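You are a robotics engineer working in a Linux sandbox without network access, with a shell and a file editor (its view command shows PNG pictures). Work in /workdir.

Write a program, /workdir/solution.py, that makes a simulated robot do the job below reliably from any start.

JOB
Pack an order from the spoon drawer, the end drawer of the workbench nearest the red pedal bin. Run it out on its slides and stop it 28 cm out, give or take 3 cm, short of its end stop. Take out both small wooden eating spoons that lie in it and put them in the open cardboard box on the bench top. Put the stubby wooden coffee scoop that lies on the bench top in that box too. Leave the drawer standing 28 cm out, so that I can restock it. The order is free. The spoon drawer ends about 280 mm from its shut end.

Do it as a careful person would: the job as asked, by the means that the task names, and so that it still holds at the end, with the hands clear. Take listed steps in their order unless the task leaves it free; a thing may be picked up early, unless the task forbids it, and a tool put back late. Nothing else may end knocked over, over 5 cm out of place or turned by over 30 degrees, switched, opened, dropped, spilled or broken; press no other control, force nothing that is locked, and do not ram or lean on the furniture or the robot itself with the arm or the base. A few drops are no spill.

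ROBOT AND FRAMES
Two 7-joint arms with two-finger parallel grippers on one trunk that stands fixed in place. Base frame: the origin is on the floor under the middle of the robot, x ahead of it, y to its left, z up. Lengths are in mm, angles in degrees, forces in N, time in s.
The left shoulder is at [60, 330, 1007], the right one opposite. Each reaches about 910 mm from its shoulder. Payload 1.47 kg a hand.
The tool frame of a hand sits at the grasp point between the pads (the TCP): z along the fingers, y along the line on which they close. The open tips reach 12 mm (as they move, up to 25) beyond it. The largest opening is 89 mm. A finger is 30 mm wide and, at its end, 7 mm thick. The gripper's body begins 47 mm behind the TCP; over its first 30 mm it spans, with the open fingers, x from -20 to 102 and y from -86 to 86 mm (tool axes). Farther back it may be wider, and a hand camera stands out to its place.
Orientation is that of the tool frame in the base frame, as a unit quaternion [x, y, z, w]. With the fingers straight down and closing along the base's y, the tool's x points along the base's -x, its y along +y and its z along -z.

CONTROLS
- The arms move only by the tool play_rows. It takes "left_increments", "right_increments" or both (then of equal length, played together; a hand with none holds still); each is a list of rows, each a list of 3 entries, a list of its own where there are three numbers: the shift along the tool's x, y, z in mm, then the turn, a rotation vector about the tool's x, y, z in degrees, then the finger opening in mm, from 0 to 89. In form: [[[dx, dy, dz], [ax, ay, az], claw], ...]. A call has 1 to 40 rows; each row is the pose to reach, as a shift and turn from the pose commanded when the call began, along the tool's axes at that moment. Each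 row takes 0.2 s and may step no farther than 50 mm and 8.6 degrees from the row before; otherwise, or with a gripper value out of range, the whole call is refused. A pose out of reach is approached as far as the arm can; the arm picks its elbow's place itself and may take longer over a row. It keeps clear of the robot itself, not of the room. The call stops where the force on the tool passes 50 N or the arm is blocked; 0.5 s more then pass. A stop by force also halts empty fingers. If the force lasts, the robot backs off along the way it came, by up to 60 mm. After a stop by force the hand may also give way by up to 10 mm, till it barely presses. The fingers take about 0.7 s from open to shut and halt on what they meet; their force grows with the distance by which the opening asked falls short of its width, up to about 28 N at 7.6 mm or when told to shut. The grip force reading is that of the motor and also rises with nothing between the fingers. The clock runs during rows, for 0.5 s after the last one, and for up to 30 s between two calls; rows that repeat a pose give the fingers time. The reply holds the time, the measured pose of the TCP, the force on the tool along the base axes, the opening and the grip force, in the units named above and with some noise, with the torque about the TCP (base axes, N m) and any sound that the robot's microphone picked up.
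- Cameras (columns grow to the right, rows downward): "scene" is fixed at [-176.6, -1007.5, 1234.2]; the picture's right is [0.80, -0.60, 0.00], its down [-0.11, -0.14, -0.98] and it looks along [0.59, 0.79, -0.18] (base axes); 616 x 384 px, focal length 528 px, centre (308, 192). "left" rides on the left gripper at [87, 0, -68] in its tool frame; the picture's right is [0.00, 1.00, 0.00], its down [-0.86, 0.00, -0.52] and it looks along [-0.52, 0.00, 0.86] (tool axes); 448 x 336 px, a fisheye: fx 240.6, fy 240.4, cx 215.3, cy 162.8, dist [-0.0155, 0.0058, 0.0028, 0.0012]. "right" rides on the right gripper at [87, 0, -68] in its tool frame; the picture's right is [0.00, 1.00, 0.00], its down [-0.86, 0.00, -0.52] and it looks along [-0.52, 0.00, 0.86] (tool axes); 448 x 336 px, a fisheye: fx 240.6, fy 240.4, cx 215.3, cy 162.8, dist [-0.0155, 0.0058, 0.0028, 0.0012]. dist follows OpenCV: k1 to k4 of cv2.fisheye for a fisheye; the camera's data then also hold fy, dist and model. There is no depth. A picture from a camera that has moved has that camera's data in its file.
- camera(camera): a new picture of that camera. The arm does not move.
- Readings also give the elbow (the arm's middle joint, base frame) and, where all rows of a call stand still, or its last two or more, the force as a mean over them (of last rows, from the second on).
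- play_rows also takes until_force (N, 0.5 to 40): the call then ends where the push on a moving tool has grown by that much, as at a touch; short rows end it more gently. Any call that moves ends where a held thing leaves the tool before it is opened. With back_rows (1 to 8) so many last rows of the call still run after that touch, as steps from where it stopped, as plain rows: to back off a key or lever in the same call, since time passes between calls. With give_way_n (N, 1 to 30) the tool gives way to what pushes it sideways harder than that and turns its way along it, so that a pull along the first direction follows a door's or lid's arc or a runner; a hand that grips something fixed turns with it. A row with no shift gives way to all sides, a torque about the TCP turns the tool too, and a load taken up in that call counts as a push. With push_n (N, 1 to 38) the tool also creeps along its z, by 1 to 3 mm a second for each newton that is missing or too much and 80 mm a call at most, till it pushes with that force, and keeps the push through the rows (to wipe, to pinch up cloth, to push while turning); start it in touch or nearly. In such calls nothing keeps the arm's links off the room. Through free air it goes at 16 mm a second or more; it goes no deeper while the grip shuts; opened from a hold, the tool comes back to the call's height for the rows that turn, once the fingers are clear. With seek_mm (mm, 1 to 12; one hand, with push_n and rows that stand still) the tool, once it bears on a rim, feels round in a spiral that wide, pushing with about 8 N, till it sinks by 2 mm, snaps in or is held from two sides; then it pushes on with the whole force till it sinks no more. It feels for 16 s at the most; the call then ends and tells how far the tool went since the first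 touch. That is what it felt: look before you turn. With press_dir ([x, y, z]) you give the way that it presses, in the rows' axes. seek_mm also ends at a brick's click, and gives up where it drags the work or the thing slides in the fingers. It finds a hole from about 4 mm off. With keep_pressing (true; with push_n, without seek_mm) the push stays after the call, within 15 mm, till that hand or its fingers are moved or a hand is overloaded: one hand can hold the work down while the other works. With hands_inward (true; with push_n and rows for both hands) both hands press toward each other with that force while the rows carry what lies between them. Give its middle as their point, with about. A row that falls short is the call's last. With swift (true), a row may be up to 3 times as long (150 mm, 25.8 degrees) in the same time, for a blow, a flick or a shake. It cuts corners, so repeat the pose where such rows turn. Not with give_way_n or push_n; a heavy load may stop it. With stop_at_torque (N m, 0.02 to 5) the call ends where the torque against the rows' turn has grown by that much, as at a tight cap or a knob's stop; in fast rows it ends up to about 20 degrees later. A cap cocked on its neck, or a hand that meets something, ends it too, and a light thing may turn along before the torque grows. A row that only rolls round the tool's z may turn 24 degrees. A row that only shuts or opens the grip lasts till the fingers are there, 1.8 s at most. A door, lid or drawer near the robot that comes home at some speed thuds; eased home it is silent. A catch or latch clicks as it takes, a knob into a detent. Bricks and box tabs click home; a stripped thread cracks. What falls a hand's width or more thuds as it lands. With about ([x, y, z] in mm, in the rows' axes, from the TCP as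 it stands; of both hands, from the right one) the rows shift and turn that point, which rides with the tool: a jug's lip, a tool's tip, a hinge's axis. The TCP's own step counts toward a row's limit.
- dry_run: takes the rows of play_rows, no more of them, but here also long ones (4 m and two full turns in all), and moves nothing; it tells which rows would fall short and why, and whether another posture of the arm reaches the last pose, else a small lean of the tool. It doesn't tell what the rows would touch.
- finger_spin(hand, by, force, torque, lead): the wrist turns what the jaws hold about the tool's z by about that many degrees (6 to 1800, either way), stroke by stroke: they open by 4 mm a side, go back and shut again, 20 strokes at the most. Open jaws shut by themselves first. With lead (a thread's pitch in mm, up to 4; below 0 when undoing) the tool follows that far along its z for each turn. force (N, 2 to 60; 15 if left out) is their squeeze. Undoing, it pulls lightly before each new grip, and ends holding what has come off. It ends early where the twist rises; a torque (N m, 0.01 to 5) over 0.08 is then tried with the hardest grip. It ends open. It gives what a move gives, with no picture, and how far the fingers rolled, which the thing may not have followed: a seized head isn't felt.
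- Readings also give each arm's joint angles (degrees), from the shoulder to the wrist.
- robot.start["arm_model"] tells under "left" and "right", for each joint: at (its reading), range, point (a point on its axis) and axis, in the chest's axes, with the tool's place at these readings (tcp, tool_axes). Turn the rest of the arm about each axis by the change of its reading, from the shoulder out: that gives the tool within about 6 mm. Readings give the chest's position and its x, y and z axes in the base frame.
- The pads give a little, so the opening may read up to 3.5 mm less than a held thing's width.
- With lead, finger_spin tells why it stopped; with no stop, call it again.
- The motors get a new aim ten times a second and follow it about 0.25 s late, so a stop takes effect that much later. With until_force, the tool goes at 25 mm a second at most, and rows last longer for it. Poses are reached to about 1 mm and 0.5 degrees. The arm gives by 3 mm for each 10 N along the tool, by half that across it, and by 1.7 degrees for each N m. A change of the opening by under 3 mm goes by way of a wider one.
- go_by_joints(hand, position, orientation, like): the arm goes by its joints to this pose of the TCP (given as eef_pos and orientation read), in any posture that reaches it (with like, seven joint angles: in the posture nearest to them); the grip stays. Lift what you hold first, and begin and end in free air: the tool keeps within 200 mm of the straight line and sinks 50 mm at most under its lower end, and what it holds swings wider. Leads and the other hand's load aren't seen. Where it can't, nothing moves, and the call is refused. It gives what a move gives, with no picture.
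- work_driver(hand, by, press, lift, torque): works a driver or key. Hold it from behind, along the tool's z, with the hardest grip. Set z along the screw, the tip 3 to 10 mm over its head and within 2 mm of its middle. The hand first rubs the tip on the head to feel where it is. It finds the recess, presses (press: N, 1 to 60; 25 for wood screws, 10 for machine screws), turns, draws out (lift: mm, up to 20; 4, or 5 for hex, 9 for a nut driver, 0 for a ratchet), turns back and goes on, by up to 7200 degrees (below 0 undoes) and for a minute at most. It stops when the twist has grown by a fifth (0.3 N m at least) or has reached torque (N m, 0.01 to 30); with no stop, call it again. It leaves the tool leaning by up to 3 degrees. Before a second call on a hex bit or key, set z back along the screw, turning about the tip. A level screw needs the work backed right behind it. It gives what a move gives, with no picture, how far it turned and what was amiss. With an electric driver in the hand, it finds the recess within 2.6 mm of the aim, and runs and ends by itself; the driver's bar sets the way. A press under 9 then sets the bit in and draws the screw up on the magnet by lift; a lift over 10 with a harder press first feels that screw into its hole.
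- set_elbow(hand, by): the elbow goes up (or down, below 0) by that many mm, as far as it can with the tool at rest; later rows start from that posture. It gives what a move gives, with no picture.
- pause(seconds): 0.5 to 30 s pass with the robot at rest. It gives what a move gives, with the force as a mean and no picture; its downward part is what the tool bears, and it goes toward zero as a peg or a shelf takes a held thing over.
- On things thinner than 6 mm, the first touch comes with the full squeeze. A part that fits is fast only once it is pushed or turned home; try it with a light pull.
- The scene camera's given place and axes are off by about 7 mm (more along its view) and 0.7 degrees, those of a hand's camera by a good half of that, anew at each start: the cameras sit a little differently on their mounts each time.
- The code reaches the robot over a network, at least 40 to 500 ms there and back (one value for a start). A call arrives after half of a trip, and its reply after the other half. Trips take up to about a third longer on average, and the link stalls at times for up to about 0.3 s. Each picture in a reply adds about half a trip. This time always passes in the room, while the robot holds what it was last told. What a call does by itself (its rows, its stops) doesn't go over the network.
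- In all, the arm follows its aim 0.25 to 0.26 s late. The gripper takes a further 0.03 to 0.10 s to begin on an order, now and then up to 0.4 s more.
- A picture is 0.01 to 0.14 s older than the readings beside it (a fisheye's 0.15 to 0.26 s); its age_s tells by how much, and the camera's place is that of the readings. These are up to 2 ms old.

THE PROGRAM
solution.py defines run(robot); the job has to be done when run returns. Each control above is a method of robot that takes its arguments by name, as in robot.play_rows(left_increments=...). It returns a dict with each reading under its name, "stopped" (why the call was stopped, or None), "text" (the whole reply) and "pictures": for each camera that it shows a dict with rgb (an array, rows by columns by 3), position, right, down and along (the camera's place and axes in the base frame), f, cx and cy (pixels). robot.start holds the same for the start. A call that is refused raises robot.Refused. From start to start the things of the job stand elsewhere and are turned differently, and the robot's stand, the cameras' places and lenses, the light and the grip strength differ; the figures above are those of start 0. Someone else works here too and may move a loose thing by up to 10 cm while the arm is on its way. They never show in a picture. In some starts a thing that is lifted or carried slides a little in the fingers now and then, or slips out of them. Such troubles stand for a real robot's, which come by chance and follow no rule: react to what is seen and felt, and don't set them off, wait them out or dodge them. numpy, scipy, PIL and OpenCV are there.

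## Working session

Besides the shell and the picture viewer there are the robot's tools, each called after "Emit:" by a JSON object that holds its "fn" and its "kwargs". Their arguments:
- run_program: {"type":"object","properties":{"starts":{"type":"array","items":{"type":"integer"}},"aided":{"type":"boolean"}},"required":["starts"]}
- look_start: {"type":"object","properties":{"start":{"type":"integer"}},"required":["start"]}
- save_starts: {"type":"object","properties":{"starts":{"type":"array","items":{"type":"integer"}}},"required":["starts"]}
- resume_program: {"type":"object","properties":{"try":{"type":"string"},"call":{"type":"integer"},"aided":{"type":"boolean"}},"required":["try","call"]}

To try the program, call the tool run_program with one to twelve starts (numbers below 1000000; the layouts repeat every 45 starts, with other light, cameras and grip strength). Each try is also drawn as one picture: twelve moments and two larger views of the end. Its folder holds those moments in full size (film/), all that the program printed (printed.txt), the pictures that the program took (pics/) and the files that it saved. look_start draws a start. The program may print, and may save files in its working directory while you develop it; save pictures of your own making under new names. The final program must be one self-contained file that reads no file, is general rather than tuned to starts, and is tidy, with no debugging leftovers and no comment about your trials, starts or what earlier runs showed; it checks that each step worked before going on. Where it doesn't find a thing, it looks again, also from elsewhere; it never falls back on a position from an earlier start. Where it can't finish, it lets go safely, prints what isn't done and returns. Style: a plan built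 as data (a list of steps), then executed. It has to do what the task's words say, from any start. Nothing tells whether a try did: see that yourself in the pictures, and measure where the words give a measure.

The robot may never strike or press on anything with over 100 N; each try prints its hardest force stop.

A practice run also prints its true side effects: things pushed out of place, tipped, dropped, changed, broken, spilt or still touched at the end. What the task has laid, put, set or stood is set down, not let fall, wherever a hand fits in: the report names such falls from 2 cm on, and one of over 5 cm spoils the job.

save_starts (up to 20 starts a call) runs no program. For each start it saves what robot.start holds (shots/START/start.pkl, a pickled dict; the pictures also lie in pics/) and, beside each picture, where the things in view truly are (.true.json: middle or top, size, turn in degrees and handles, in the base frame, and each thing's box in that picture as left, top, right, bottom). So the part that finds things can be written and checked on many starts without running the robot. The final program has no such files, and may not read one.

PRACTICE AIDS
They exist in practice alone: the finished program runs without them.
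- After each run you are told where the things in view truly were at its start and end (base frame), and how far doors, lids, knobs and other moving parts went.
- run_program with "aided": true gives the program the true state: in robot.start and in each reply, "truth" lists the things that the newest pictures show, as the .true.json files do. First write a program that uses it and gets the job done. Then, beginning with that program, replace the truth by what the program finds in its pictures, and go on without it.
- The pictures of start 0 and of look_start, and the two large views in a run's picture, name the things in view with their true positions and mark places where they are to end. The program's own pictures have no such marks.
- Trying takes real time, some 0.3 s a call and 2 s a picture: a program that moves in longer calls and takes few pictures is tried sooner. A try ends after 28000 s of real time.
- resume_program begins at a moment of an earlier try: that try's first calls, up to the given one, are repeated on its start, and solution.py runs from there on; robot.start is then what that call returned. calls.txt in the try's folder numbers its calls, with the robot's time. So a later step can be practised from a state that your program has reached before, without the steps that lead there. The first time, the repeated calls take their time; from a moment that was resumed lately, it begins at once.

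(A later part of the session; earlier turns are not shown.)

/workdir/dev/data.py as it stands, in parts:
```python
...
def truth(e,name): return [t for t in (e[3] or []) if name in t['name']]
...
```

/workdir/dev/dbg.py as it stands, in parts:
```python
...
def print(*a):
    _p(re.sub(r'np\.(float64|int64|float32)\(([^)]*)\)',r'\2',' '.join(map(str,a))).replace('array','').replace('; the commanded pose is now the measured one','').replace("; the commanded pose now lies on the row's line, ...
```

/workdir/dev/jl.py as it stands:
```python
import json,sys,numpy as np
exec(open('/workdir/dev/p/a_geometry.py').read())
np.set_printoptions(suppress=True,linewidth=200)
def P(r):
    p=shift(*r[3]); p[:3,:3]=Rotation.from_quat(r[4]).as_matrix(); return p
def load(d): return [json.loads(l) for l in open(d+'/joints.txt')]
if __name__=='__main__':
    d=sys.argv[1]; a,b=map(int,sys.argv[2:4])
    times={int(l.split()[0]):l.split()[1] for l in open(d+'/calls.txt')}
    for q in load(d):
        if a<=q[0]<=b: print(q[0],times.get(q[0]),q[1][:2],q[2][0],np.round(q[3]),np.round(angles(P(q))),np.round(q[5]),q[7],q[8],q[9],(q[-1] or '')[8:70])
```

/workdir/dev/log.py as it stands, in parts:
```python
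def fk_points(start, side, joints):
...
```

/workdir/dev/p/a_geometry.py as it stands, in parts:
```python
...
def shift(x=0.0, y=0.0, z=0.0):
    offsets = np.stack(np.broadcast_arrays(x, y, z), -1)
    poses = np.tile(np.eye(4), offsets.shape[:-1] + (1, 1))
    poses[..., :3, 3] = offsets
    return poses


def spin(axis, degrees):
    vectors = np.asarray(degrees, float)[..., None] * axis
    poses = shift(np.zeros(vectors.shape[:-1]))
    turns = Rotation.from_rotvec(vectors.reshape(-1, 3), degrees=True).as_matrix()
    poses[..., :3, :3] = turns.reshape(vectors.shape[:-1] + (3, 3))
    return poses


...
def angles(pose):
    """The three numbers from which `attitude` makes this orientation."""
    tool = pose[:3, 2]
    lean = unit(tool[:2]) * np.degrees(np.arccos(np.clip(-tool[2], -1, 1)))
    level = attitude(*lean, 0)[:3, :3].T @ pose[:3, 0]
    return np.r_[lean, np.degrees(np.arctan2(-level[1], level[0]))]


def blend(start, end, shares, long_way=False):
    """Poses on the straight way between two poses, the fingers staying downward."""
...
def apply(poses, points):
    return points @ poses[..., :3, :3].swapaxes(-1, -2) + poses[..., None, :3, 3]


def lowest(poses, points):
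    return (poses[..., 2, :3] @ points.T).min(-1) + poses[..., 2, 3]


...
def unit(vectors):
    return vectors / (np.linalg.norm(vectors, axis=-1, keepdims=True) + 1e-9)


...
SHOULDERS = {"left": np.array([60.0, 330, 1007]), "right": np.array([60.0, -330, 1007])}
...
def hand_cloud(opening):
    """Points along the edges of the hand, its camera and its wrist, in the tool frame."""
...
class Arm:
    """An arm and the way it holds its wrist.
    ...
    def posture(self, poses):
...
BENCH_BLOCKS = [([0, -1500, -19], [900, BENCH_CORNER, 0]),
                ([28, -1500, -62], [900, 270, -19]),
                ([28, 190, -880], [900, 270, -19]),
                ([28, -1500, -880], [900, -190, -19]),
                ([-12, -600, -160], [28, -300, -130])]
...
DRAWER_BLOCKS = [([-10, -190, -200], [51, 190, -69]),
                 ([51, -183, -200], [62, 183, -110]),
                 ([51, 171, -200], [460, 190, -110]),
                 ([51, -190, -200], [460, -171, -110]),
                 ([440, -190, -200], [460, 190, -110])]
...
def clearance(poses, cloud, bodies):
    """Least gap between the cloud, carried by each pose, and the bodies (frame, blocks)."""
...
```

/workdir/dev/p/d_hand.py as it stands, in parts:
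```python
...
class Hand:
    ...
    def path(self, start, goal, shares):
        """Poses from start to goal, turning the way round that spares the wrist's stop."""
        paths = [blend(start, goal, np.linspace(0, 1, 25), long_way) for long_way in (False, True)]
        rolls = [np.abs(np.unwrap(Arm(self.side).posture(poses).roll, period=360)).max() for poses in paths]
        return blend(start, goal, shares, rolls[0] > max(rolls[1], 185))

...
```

View /workdir/pics/t.png

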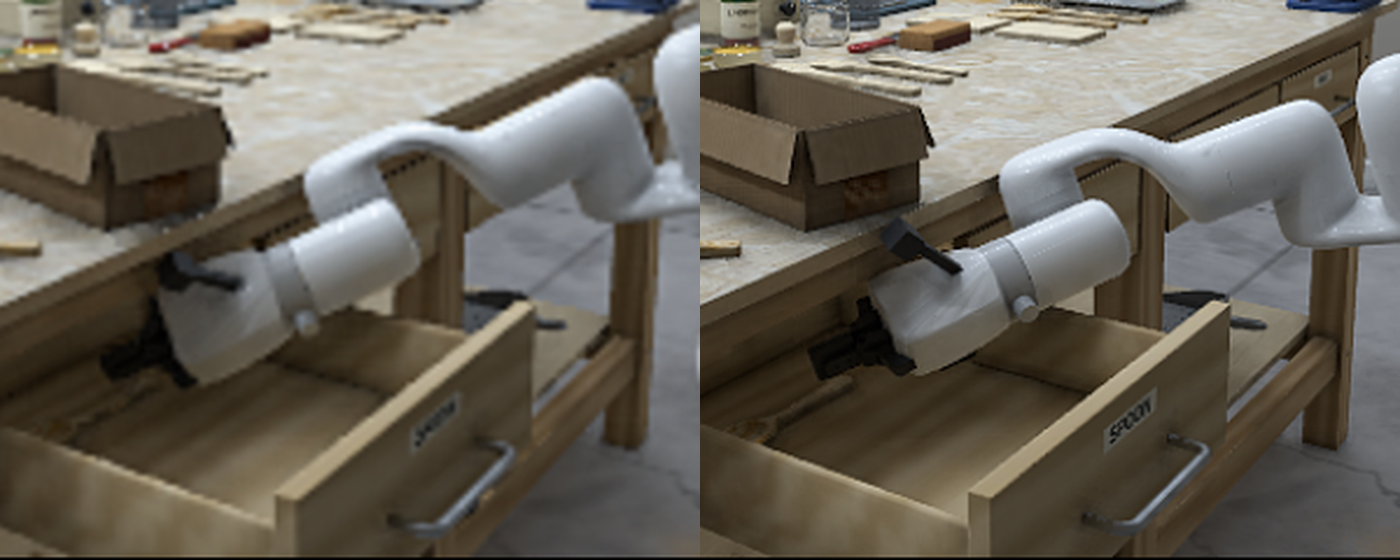

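```bash
cd /workdir; sed -n 28,105p runs/031_start80/printed.txt | cut -c1-150; python3 - <<'EOF'
import sys,glob; sys.path.insert(0,'/workdir/dev')
from jl import *
for d in glob.glob('/workdir/runs/036*'):
    last=None
    for q in load(d):
        p=P(q)
        if p[2,3]<745 and p[0,3]>430 and abs(q[7][2])<50:
            a=np.round(angles(p)/4)
            if last is not None and np.abs(a-last).max()<=1: continue
            last=a; o=1 if q[2]=='left' else -1; fl=abs(q[5][4])>120
            e=Arm(q[2],fl).posture(p).roll; fw=p[:3,3]-247*p[:3,2]-SHOULDERS[q[2]]
            print(q[2][0],'^' if fl else ' ',np.round(p[:3,3]),np.round(angles(p)),'err',round((q[5][6]*o-e+180)%360-180),'ang',round(np.degrees(np.arccos(unit(fw)@p[:3,2]))),np.round(q[5]))
EOF
```

```text
 spoon [([ -8., 21., -182.]), ([ 20., -139., -182.])] ('left', 'drag', -12, ([ 24., 0., -90.]), False)
 close [(0.99, 1.0), (0.99, 1.0)]
pack both spoons, attempt 3: the fingertips missed the spoon
 spoon [([ -96., 33., -182.]), ([ 20., -139., -182.])] ('right', 'carry', 2, ([ -5., 30., 100.]), (-45.0, True, 6, ([ 23., 14., -33.])))
 close [(0.98, 1.5)]
 floor True 0.1
 width 15.5 15.3
pack both spoons, attempt 4: the right hand did not arrive (stopped in row 3 (right hand): the held thing left the tool)
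 spoon [([ -92., 19., -182.]), ([ 20., -139., -182.])] ('right', 'carry', 3, ([ -3., 15., 103.]), (-57.0, True, 8, ([ 23., 14., -33.])))
 close [(0.99, 1.7)]
 floor True -0.4
 width 16.9 16.0
pack both spoons, attempt 5: the right hand did not arrive (stopped in row 15 (right hand): the held thing left the tool)
 spoon [([ -80., -14., -182.]), ([ 20., -139., -182.])] ('right', 'carry', 3, ([-2., 15., 99.]), (-57.0, True, 8, ([ 23., 14., -33.])))
 close [(0.99, 1.0)]
 floor True -0.5
 width 16.8 16.0
 entry [(0.63, ([-7.8, 6.6]), 12)] 0.52
 laid True 93.8 8 0.3
pack both spoons, attempt 6: the spoon did not come down (stopped in row 1 (right hand): the held thing left the tool)
 spoon [([ 20., -140., -182.])] ('right', 'drag', -39, ([ 18., -31., -165.]), False)
 touch 8.2 [1.4, -0.6, 0.1]
 dragged None [-0.3 -0.5 -9.1] [-1.2, -0.5, 2.6]
 spoon [([ 16., -132., -182.])] ('left', 'drag', -33, ([24., -0., 75.]), False)
 close [(1.0, 0.8)]
 touch 7.9 [-0.3, -0.3, 0.7]
 dragged None [-0.4 0. -8.6] [-1.4, 0.1, 3.3]
 spoon [([ 7., -117., -182.])] ('left', 'drag', -21, ([ 12., 0., -105.]), False)
 close [(0.99, 0.7)]
 touch 8.2 [-0.3, 0.7, 0.3]
 dragged None [-0.2 0.1 -7.2] [-0.1, 0.1, -0.4]
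 spoon [([ -11., -109., -182.])] ('left', 'carry', 17, ([ 0., -6., -176.]), (-57.0, False, 1, ([ -6., -10., -120.])))
 close [(0.94, 1.5)]
 floor True -1.2
 width 16.0 16.0
 laid False -0.3 1 14.8
 spoon [([-114., 3., -182.])] ('right', 'carry', 2, ([13., 27., 63.]), (-45.0, True, 6, ([ 23., 14., -33.])))
 close [(0.99, 1.6)]
 floor True 0.3
 width 15.5 15.3
pack both spoons, attempt 7: the right hand did not arrive (stopped in row 21 (right hand): the held thing left the tool)
 spoon [([ -65., 6., -182.])] ('right', 'carry', 2, ([ 25., -17., -35.]), (-45.0, True, 6, ([ 23., 14., -33.])))
 close [(0.99, 0.9)]
 floor True 0.0
 width 15.7 15.3
 entry [(0.61, ([-3.7, 8.1]), 11)] 0.55
 laid False 0.8 6 15.7
 box spoon [0.82]
 box spoon [0.8, 0.71]
pack both spoons, attempt 8: a spoon is nowhere to be seen
 scoop [([ 87., 129., 0.])] ('left', 'carry', 9, ([ -3., -18., -132.]), (-46, True, 17, ([ 41., -24., -30.])))
 close []
pack the coffee scoop, attempt 1: the scoop is not where it was seen
 scoop [([ 87., 129., 0.])] ('left', 'carry', 11, ([ 4., -3., 47.]), (-38, False, 0, ([ 0., 0., 90.])))
 close [(0.9, 8.1)]
 floor True -1.5
 width 19.3 18.5
 laid True 115.5 0 0.0
pack the coffee scoop, attempt 2: the scoop did not come down (stopped in row 2 (left hand): the held thing left the tool)
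 box scoop []
 box scoop []
 scoop [([-118., -17., -182.])] ('right', 'carry', 3, ([ 0., 15., 89.]), (-38, True, 10, ([26., -8., 48.])))
 close [(0.99, 1.7)]
 floor True -0.5
 width 21.2 18.5
pack the coffee scoop, attempt 3: the right hand did not arrive (stopped in row 3 (right hand): the held thing left the tool)
 scoop [([-119., -31., -182.])] ('right', 'carry', 4, ([-0., 30., 90.]), (-31, True, 8, ([33., 1., 50.])))
 close [(1.0, 1.7)]
 floor True 0.2
 width 18.0 17.2
 entry [(0.93, ([-4.3, -0.8]), 5)] 0.72
 laid True 14.6 8 18.0
 slid 282.3 None [-2.9, 0.0, 4.1] [ 45. 0. -90.]
The drawer stands 283 mm out.
Not done: pack both spoons
l   [559. -50. 742.] [ 45.  -0. -90.] err 30 ang 55 [-92. -58. 130. 116. -15.  -5. -11.]
l   [455.  17. 728.] [-23.   7.   2.] err -28 ang 108 [-106.  -59.  128.   91.   48.   81.    9.]
r   [483.  16. 729.] [-11.  10. 137.] err 2 ang 90 [  16.   40.   20.  107.    2.   39. -106.]
l   [ 559. -136.  741.] [ 40.  -6. 178.] err 66 ang 55 [ 26.  51.  26.  94. -95.  37. -64.]
l   [486. -10. 727.] [ -6. -10.  60.] err 1 ang 85 [ 14.  38.  22. 111.  -3.  32.  94.]
r   [ 441. -101.  730.] [ 7. 13. 61.] err 5 ang 72 [  5.  22.  23. 144.   4.   3. -40.]
l   [656.  48. 742.] [ 45.  -0. -90.] err 46 ang 45 [-113.  -59.  132.  110.  -29.  -14.  -11.]
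l ^ [718. 138. 738.] [  52.   12. -118.] err -31 ang 43 [-120.  -73.  120.   81. -121.  -12.   58.]
l   [667. 122. 731.] [ 38.  25. -71.] err 13 ang 66 [-108.  -66.  128.  104.    2.   13.  -24.]
l   [685. 130. 741.] [  38.   26. -115.] err 22 ang 67 [-114.  -62.  132.  101.  -12.   16.  -61.]
l   [683.  98. 737.] [ 38.  26. -56.] err 9 ang 68 [-108.  -69.  128.   97.    6.   18.  -12.]
l   [650.  60. 742.] [ 21. -34. 121.] err -66 ang 56 [-120.  -56.  131.  103.  109.   51.   70.]
l   [558.  86. 736.] [  0.  48. -90.] err -4 ang 111 [-116.  -68.  141.   71.   -2.   80.  -53.]
r   [556.  99. 729.] [  1. -15. -88.] err -9 ang 97 [ 38.  66.  13.  54. -24.  73. 142.]
l   [460.  55. 737.] [-17.  32.  44.] err -25 ang 117 [-100.  -70.  120.   83.   36.   89.   59.]
l   [462.  56. 737.] [-24.  -0.  89.] err -33 ang 107 [-105.  -60.  121.   98.   57.   84.   84.]
l   [468.  54. 742.] [-34. -12.  89.] err -33 ang 110 [-118.  -60.  126.   91.   62.   94.   79.]
l   [518.  81. 728.] [ -0.  -0. -97.] err 29 ang 86 [-12.  42.  42. 114. -43.  41. -40.]
l   [535.  86. 724.] [  0.   0. -60.] err 26 ang 86 [ -8.  42.  37. 111. -39.  40.  -7.]
r   [531.  93. 730.] [  8. -13. -60.] err 20 ang 91 [-99. -68. 127.  77.  40.  61.  87.]
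l   [560.   6. 735.] [-0. 24. 91.] err 14 ang 102 [ 32.  55.  12.  73. -29.  72. 145.]
r   [559.   4. 725.] [ -0.   0. -89.] err -25 ang 87 [  1.  54.  40.  93. -42.  50. 147.]
l   [658.  48. 742.] [ 45.  -0. -90.] err 46 ang 45 [-114.  -58.  133.  110.  -29.  -14.  -11.]
l   [672. -24. 743.] [  40.    6. -179.] err 23 ang 58 [-117.  -59.  143.   93.  -14.    9. -116.]
l   [584.  87. 726.] [ -6. -11.  60.] err 0 ang 88 [  4.  44.  19. 100.  -2.  40.  80.]
r   [539.  -1. 729.] [14. 26. 62.] err 22 ang 58 [  4.  41.  30. 123.  18.  -4. -56.]
l ^ [712. 112. 736.] [  52.   -8. -129.] err -2 ang 26 [-141.  -53.  158.   89. -168.   10.   72.]
l   [671. 140. 743.] [  36.   -5. -128.] err 84 ang 47 [  -8.   45.   24.  103. -104.   14.  -25.]
l   [637.  80. 740.] [ 10. -47. -83.] err -51 ang 68 [ -14.   50.   33.  103.   55.   26. -127.]
r   [494. 159. 729.] [-6.  0. 85.] err -14 ang 91 [ 26.  62.  33.  69. -28.  61. -25.]
l   [657.  -2. 742.] [ 45.  -1. -90.] err 38 ang 48 [-112.  -59.  136.  104.  -23.   -8.  -14.]
r   [ 679. -143.  737.] [ 25. -46. 173.] err -38 ang 88 [  18.   62.   22.   74.  -77.   78. -101.]
l ^ [692.   6. 738.] [ 51. -38. -72.] err -61 ang 15 [ -26.   82.   60.   90. -175.   20.   70.]
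l   [ 668. -134.  738.] [36. -3. 65.] err -23 ang 58 [-103.  -85.  118.   68.   63.   32.   87.]
l ^ [700.   9. 730.] [  53.    1. -119.] err -22 ang 41 [-114.  -81.  116.   67. -121.  -18.   75.]
r   [ 610. -138.  733.] [ 14. -33. 138.] err -36 ang 90 [ 12.  49.  24.  92. -62.  66. -69.]
r   [655. -62. 743.] [ 36. -17. 155.] err -57 ang 66 [ 11.  49.  25.  96. -86.  48. -61.]
r ^ [684. -31. 737.] [48. 42. 76.] err 76 ang 22 [ -35.   93.   67.   91. -168.   15.   46.]
```

```bash
cd /workdir; cat > dev/t_touch.py <<'EOF'
import sys,re; sys.path.insert(0,'/workdir/dev')
from jl import *
import pickle
T=pickle.load(open('/workdir/dev/truth.pkl','rb'))
d=sys.argv[1]; out=float(sys.argv[2]); t=T[int(d.split('start')[1])%45]; bench=shift(t['hd'][0]+5,t['hd'][1],880)
rows=load(d)
for i,q in enumerate(rows):
    p=P(q)
    if q[-1] and 'left the' not in q[-1] and 736<p[2,3]<880 and abs(q[7][2])<50:
        c=hand_cloud(q[9]); res=[]
        for name,frame,blocks in (('bench',bench,BENCH_BLOCKS),('drawer',bench@shift(-out),DRAWER_BLOCKS)):
            pts=apply(np.linalg.inv(frame)@p,c)
            for k,(lo,hi) in enumerate(np.array(blocks,float)):
                g=(np.abs(pts-(lo+hi)/2)-(hi-lo)/2).max(1); j=g.argmin(); res.append((round(g[j],1),name+str(k),np.round(c[j]).tolist(),np.round(pts[j]).tolist()))
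        print(q[0],q[2],np.round(p[:3,3]-bench[:3,3]),np.round(angles(p)),'from',np.round(np.array(rows[i-1][3])-bench[:3,3]),q[7],q[8],q[-1][11:17],'tip',round(lowest(p,c)-698,1)); [print('     ',r) for r in sorted(res)[:2]]
EOF
python3 dev/t_touch.py runs/036_start169 280; python3 dev/t_touch.py runs/036_start170 300;  python3 dev/t_touch.py runs/036_start133 280
```

```text
65 left [-92. -72. -67.] [  40.    6. -179.] from [-165.  -70.  -13.] [0.2, 0.9, 0.1] [0.0, 0.07, -0.08] row 6  tip 88.7
      (np.float64(0.7), 'drawer0', [106.0, 15.0, -85.0], [51.0, -63.0, -68.0])
      (np.float64(31.4), 'drawer1', [92.0, -15.0, -63.0], [78.0, -91.0, -79.0])
83 left [-102.  -72.  -63.] [  40.    6. -179.] from [-165.  -71.  -14.] [1.5, 0.1, 1.1] [-0.03, 0.14, -0.06] row 5  tip 92.6
      (np.float64(0.7), 'drawer0', [101.0, -15.0, -78.0], [52.0, -93.0, -70.0])
      (np.float64(35.1), 'drawer1', [92.0, -15.0, -63.0], [68.0, -92.0, -75.0])
87 left [-182.   88. -144.] [ -24.   -1. -133.] from [-176.   88. -133.] [0.4, 0.0, 1.6] [0.01, -0.01, -0.01] row 2  tip 10.4
      (np.float64(13.3), 'drawer0', [92.0, 15.0, -63.0], [56.0, 32.0, -56.0])
      (np.float64(13.4), 'drawer1', [15.0, 7.0, 21.0], [75.0, 82.0, -157.0])
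```

```bash
cd /workdir; cat > dev/t_ik.py <<'EOF'
import sys,glob,pickle; sys.path.insert(0,'/workdir/dev')
from jl import *
st=pickle.load(open('/workdir/shots/0/start.pkl','rb'))
def fk(side,q):
    m=st['arm_model'][side]; T=shift(*st['chest position']); J=[]
    for p,a,q0,v in zip(m['point'],m['axis'],m['at'],q):
        p=np.array(p); a=unit(np.array(a)); J.append((apply(T,p[None])[0],T[:3,:3]@a)); T=T@shift(*p)@spin(a,v-q0)@shift(*-p)
    E=shift(*m['tcp']); E[:3,:3]=np.array(m['tool_axes']).T; E=T@E
    return E,np.array([np.r_[np.cross(a,E[:3,3]-p),a*300] for p,a in J]).T
def follow(side,q,goal,W=np.ones(7)):
    q=np.array(q,float); s,_=fk(side,q)
    for g in blend(s,goal,np.r_[np.linspace(0,1,15)[1:],1]):
        E,J=fk(side,q); e=np.r_[g[:3,3]-E[:3,3],300*Rotation.from_matrix(g[:3,:3]@E[:3,:3].T).as_rotvec()]
        Jw=J*W; q+=np.degrees(W*(Jw.T@np.linalg.solve(Jw@Jw.T+4*np.eye(6),e)))
    return q
for d in glob.glob('/workdir/runs/036*'):
    rows=load(d)
    for i,q in enumerate(rows):
        if abs(q[3][2]-1070)<3 and i+4<len(rows) and rows[i+1][3][2]<1000 and min(r[3][2] for r in rows[i+1:i+5])<745:
            v=q[5]
            for r in rows[i+1:i+5]: v=follow(q[2],v,P(r))
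            print(q[2][0],np.round(angles(P(q))),'top',np.round(q[5]),'real',np.round(r[5]),'err',np.round(v-r[5]))
EOF
python3 dev/t_ik.py
```

```text
l [-17. -32. -43.] top [ 15.  -8.  10. 115.  38.  78. -27.] real [ 17.  27.  15. 130.  55.  37. -62.] err [ 1. -0. -1. -0.  0. -0. -0.]
l [-18. -16.   2.] top [  9.  -5.  20. 107.  25.  86.  27.] real [ 13.  25.  21. 130.  25.  36.  12.] err [-0.  0.  1. -0. -0. -0.  0.]
l [ -24.   -1. -133.] top [-14.  13.  55.  90.   6. 100. -91.] real [ -2.  39.  40. 116. -12.  53. -89.] err [-1.  0.  1.  0. -1. -0.  1.]
l [-23.   7.   2.] top [-91. -28. 111.  79.  29. 114.  25.] real [-95. -52. 127. 106.  48.  74.  10.] err [-0.  0.  0.  0. -0. -0.  0.]
r [-11.  10. 137.] top [  14.   18.   24.   80.    8.   87. -101.] real [  16.   40.   20.  107.    2.   39. -106.] err [ 1. -0. -1.  0.  1.  0. -1.]
l [ 40.  -7. 177.] top [ 22.   1.  43. 110. -44.  52. -95.] real [ 25.  55.  27.  90. -96.  37. -65.] err [ 1. -1. -2. -0.  1. -1.  0.]
r [ 7. 13. 61.] top [ -4. -19.  27. 121.  20.  66. -46.] real [  5.  22.  23. 144.   4.   3. -40.] err [ 1. -0. -0.  0.  2. -0. -2.]
l [  52.   10. -119.] top [ -92.  -45.   88.   90. -144.  -39.   62.] real [-123.  -76.  120.   76. -119.  -13.   58.] err [-0. -0.  0. -1. -4. -0.  4.]
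l [ 38.  26. -71.] top [-77. -33.  95. 106.  -9.  46. -39.] real [-93. -53. 118. 118.  -1.  17. -26.] err [-0.  0.  0.  0. -0. -0.  0.]
l [  38.   26. -116.] top [-73. -22.  95. 109. -24.  47. -75.] real [-117.  -64.  133.   98.  -12.   15.  -61.] err [-0.  0.  0. -0. -0.  0.  0.]
l [ 38.  26. -56.] top [-75. -36.  94. 105.  -5.  47. -25.] real [-111.  -70.  129.   94.    6.   18.  -12.] err [-0.  0.  0. -0. -0.  0.  0.]
l [ 21. -34. 122.] top [-81. -19.  93. 108.  61.  53. 108.] real [-121.  -59.  132.  100.  111.   51.   70.] err [-0.  0.  1. -0. -0. -1. -0.]
r [  1. -15. -89.] top [ 37.  35.  18.  51. -20. 106. 137.] real [ 38.  66.  13.  54. -24.  73. 142.] err [-0.  0.  1. -0. -1.  0.  0.]
l [-18.  32.  44.] top [-111.  -52.  110.   46.   22.  130.   56.] real [-100.  -70.  120.   83.   36.   89.   59.] err [ 0.  0. -0.  0.  0. -0.  0.]
l [-24.   1.  88.] top [-109.  -39.  108.   68.   40.  120.   98.] real [-105.  -60.  121.   98.   57.   84.   84.] err [-0.  0.  1.  0. -0. -0.  0.]
l [-34. -11.  89.] top [-119.  -38.  115.   68.   50.  126.   98.] real [-116.  -61.  127.   92.   63.   93.   79.] err [ 0. -0. -0. -0.  0.  0. -0.]
l [ -0.   0. -97.] top [-25.  18.  64.  88. -16.  84. -57.] real [-12.  42.  42. 114. -43.  41. -40.] err [-0.  0.  0.  0.  0. -0. -0.]
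r [  7. -13. -60.] top [-104.  -49.  116.   47.   29.  103.   90.] real [-99. -68. 127.  77.  40.  61.  87.] err [ 0. -0. -0.  0.  1.  0. -0.]
r [  0.   0. -89.] top [  3.  34.  50.  63. -26.  93. 136.] real [  1.  54.  40.  93. -42.  50. 147.] err [ 1. -1. -1.  0.  1. -1. -1.]
l [  40.    6. -179.] top [ -46.   -8.   92.  111.  -33.   49. -115.] real [-120.  -62.  145.   89.  -14.   10. -117.] err [ 0. -0. -0.  0.  1. -0. -0.]
l [  40.    1. -179.] top [  11.   10.   43.  103.  -48.   54. -103.] real [ 14.  55.  25.  89. -95.  34. -74.] err [ 1. -0. -2. -0.  1. -1.  0.]
r [14. 26. 62.] top [ -2.   2.  33. 108.  20.  46. -43.] real [  4.  41.  30. 123.  18.  -4. -56.] err [-0.  0.  0.  0.  0. -0. -0.]
l [  52.   -8. -128.] top [ -76.  -25.   86.  104. -146.  -27.   50.] real [-144.  -57.  159.   82. -168.    8.   72.] err [ 0. -0. -0. -0. -0. -0.  0.]
l [  36.   -5. -128.] top [ -35.   -2.   55.  116.  -11.   30. -100.] real [  -7.   49.   23.  100. -103.   14.  -27.] err [ 0. -0. -0. -0. -0. -0.  0.]
l [ 10. -47. -83.] top [-20.   5.  35. 109.  51.  54. -95.] real [ -12.   53.   33.  100.   55.   24. -128.] err [ 1. -1. -2. -0.  2.  1. -1.]
r [-6.  0. 86.] top [ 28.  44.  39.  41. -22. 104. -32.] real [ 26.  62.  33.  69. -28.  61. -25.] err [ 0.  0. -0. -0.  0. -0. -0.]
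r [ 25. -46. 173.] top [  11.   16.   36.   95.  -58.   95. -118.] real [  18.   62.   22.   74.  -77.   78. -101.] err [-1.  0.  1.  0. -1.  0. -0.]
l [ 51. -38. -72.] top [ -23.   16.   51.  102. -145.   -7.   95.] real [ -22.   88.   62.   76. -170.   14.   61.] err [  9. -12. -13.  -1. -15.  -1.  34.]
l [36. -3. 66.] top [-90. -57.  97.  71.  46.  60.  88.] real [-103.  -85.  118.   68.   63.   32.   87.] err [-0.  0.  1.  0. -1. -0.  0.]
l [  53.    1. -119.] top [-100.  -50.  100.   69. -145.  -45.   79.] real [-116.  -85.  111.   62. -119.  -22.   77.] err [-1.  1.  4. -2. -9.  1.  7.]
r [ 14. -33. 138.] top [ 12.  28.  30.  71. -48.  96. -97.] real [ 12.  55.  24.  83. -63.  67. -73.] err [ 1. -0. -2. -0.  1. -1. -0.]
r [ 36. -17. 154.] top [  5.  -5.  37. 114. -40.  59. -94.] real [ 11.  51.  24.  93. -87.  47. -62.] err [ 0. -0. -1. -0.  0. -0. -0.]
r [49. 42. 76.] top [ -43.   23.   68.  106. -138.   -8.   77.] real [ -29.   95.   67.   78. -161.    9.   40.] err [  6. -10.  -8.  -2. -19.  -2.  33.]
```

```bash
cd /workdir; cat > /tmp/t.py <<'EOF'
exec(open('/workdir/dev/t_ik.py').read().split('for d in glob')[0])
exec(open('/workdir/dev/log.py').read().split('class Logged')[0])
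T=pickle.load(open('/workdir/dev/truth.pkl','rb'))
for d,out in (('036_start169',290),('036_start170',300),('036_start113',290),('036_start133',290)):
    t=T[int(d.split('start')[1])%45]; bench=shift(t['hd'][0]+5,t['hd'][1],880); bodies=[(bench,BENCH_BLOCKS),(bench@shift(-out),DRAWER_BLOCKS)]
    for q in load('/workdir/runs/'+d):
        if q[0]>240 and '170' in d: break
        if abs(angles(P(q))-[45,0,-90]).max()<2 or q[0]<45: continue
        p=fk_points(st,q[2],q[5]); L=np.array([p[4]+s*(p[3]-p[4]) for s in (0,.25,.5,1)])
        c=clearance(shift(*L.T),[[0,0,0]],bodies)
        if c.min()<78: print(d[-3:],q[0],q[2][0],np.round(angles(P(q))),np.round(p[4]-bench[:3,3]),np.round(c),q[-1] and q[-1][20:50])
EOF
python3 /tmp/t.py
```

```text
170 102 l [ 51. -38. -72.] [-68. 198. -28.] [ 68. 100. 100. 100.] None
170 103 l [ 51. -38. -72.] [-71. 202. -41.] [ 69. 100. 100. 100.] ft hand): the force on the too
170 104 l [ 51. -38. -72.] [-68. 201. -36.] [ 68. 100. 100. 100.] None
170 105 l [ 51. -38. -72.] [-67. 202. -44.] [ 66. 100. 100. 100.] ft hand): the force on the too
170 106 l [ 51. -38. -72.] [-80. 200. -44.] [ 66. 100. 100. 100.] ft hand): the force on the too
170 107 l [ 51. -38. -72.] [-70. 200. -36.] [ 70. 100. 100. 100.] None
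170 127 l [36. -3. 65.] [-202.  -95.    9.] [ 78. 100. 100. 100.] ft hand): the force on the too
170 128 l [36. -3. 66.] [-213.  -47.    6.] [ 75. 100. 100. 100.] None
170 238 r [48. 42. 76.] [-107. -235.  -45.] [ 65. 100. 100. 100.] None
170 239 r [49. 42. 75.] [ -71. -234.  -53.] [ 57.  92. 100. 100.] None
170 240 r [51. 42. 74.] [ -67. -239.  -56.] [ 54.  96. 100. 100.] ght hand): the arm was blocked
113 133 l [ 38.  25. -56.] [-171.   16.    6.] [ 75. 100. 100. 100.] None
113 134 l [ 38.  25. -56.] [-172.   16.   -0.] [ 69. 100. 100. 100.] None
113 135 l [ 38.  25. -56.] [-170.   16.    1.] [ 70. 100. 100. 100.] None
113 136 l [ 38.  25. -56.] [-210.   -8.    3.] [ 72. 100. 100. 100.] eft hand): the force on the to
113 137 l [ 38.  25. -56.] [-171.   16.    6.] [ 75. 100. 100. 100.] None
```

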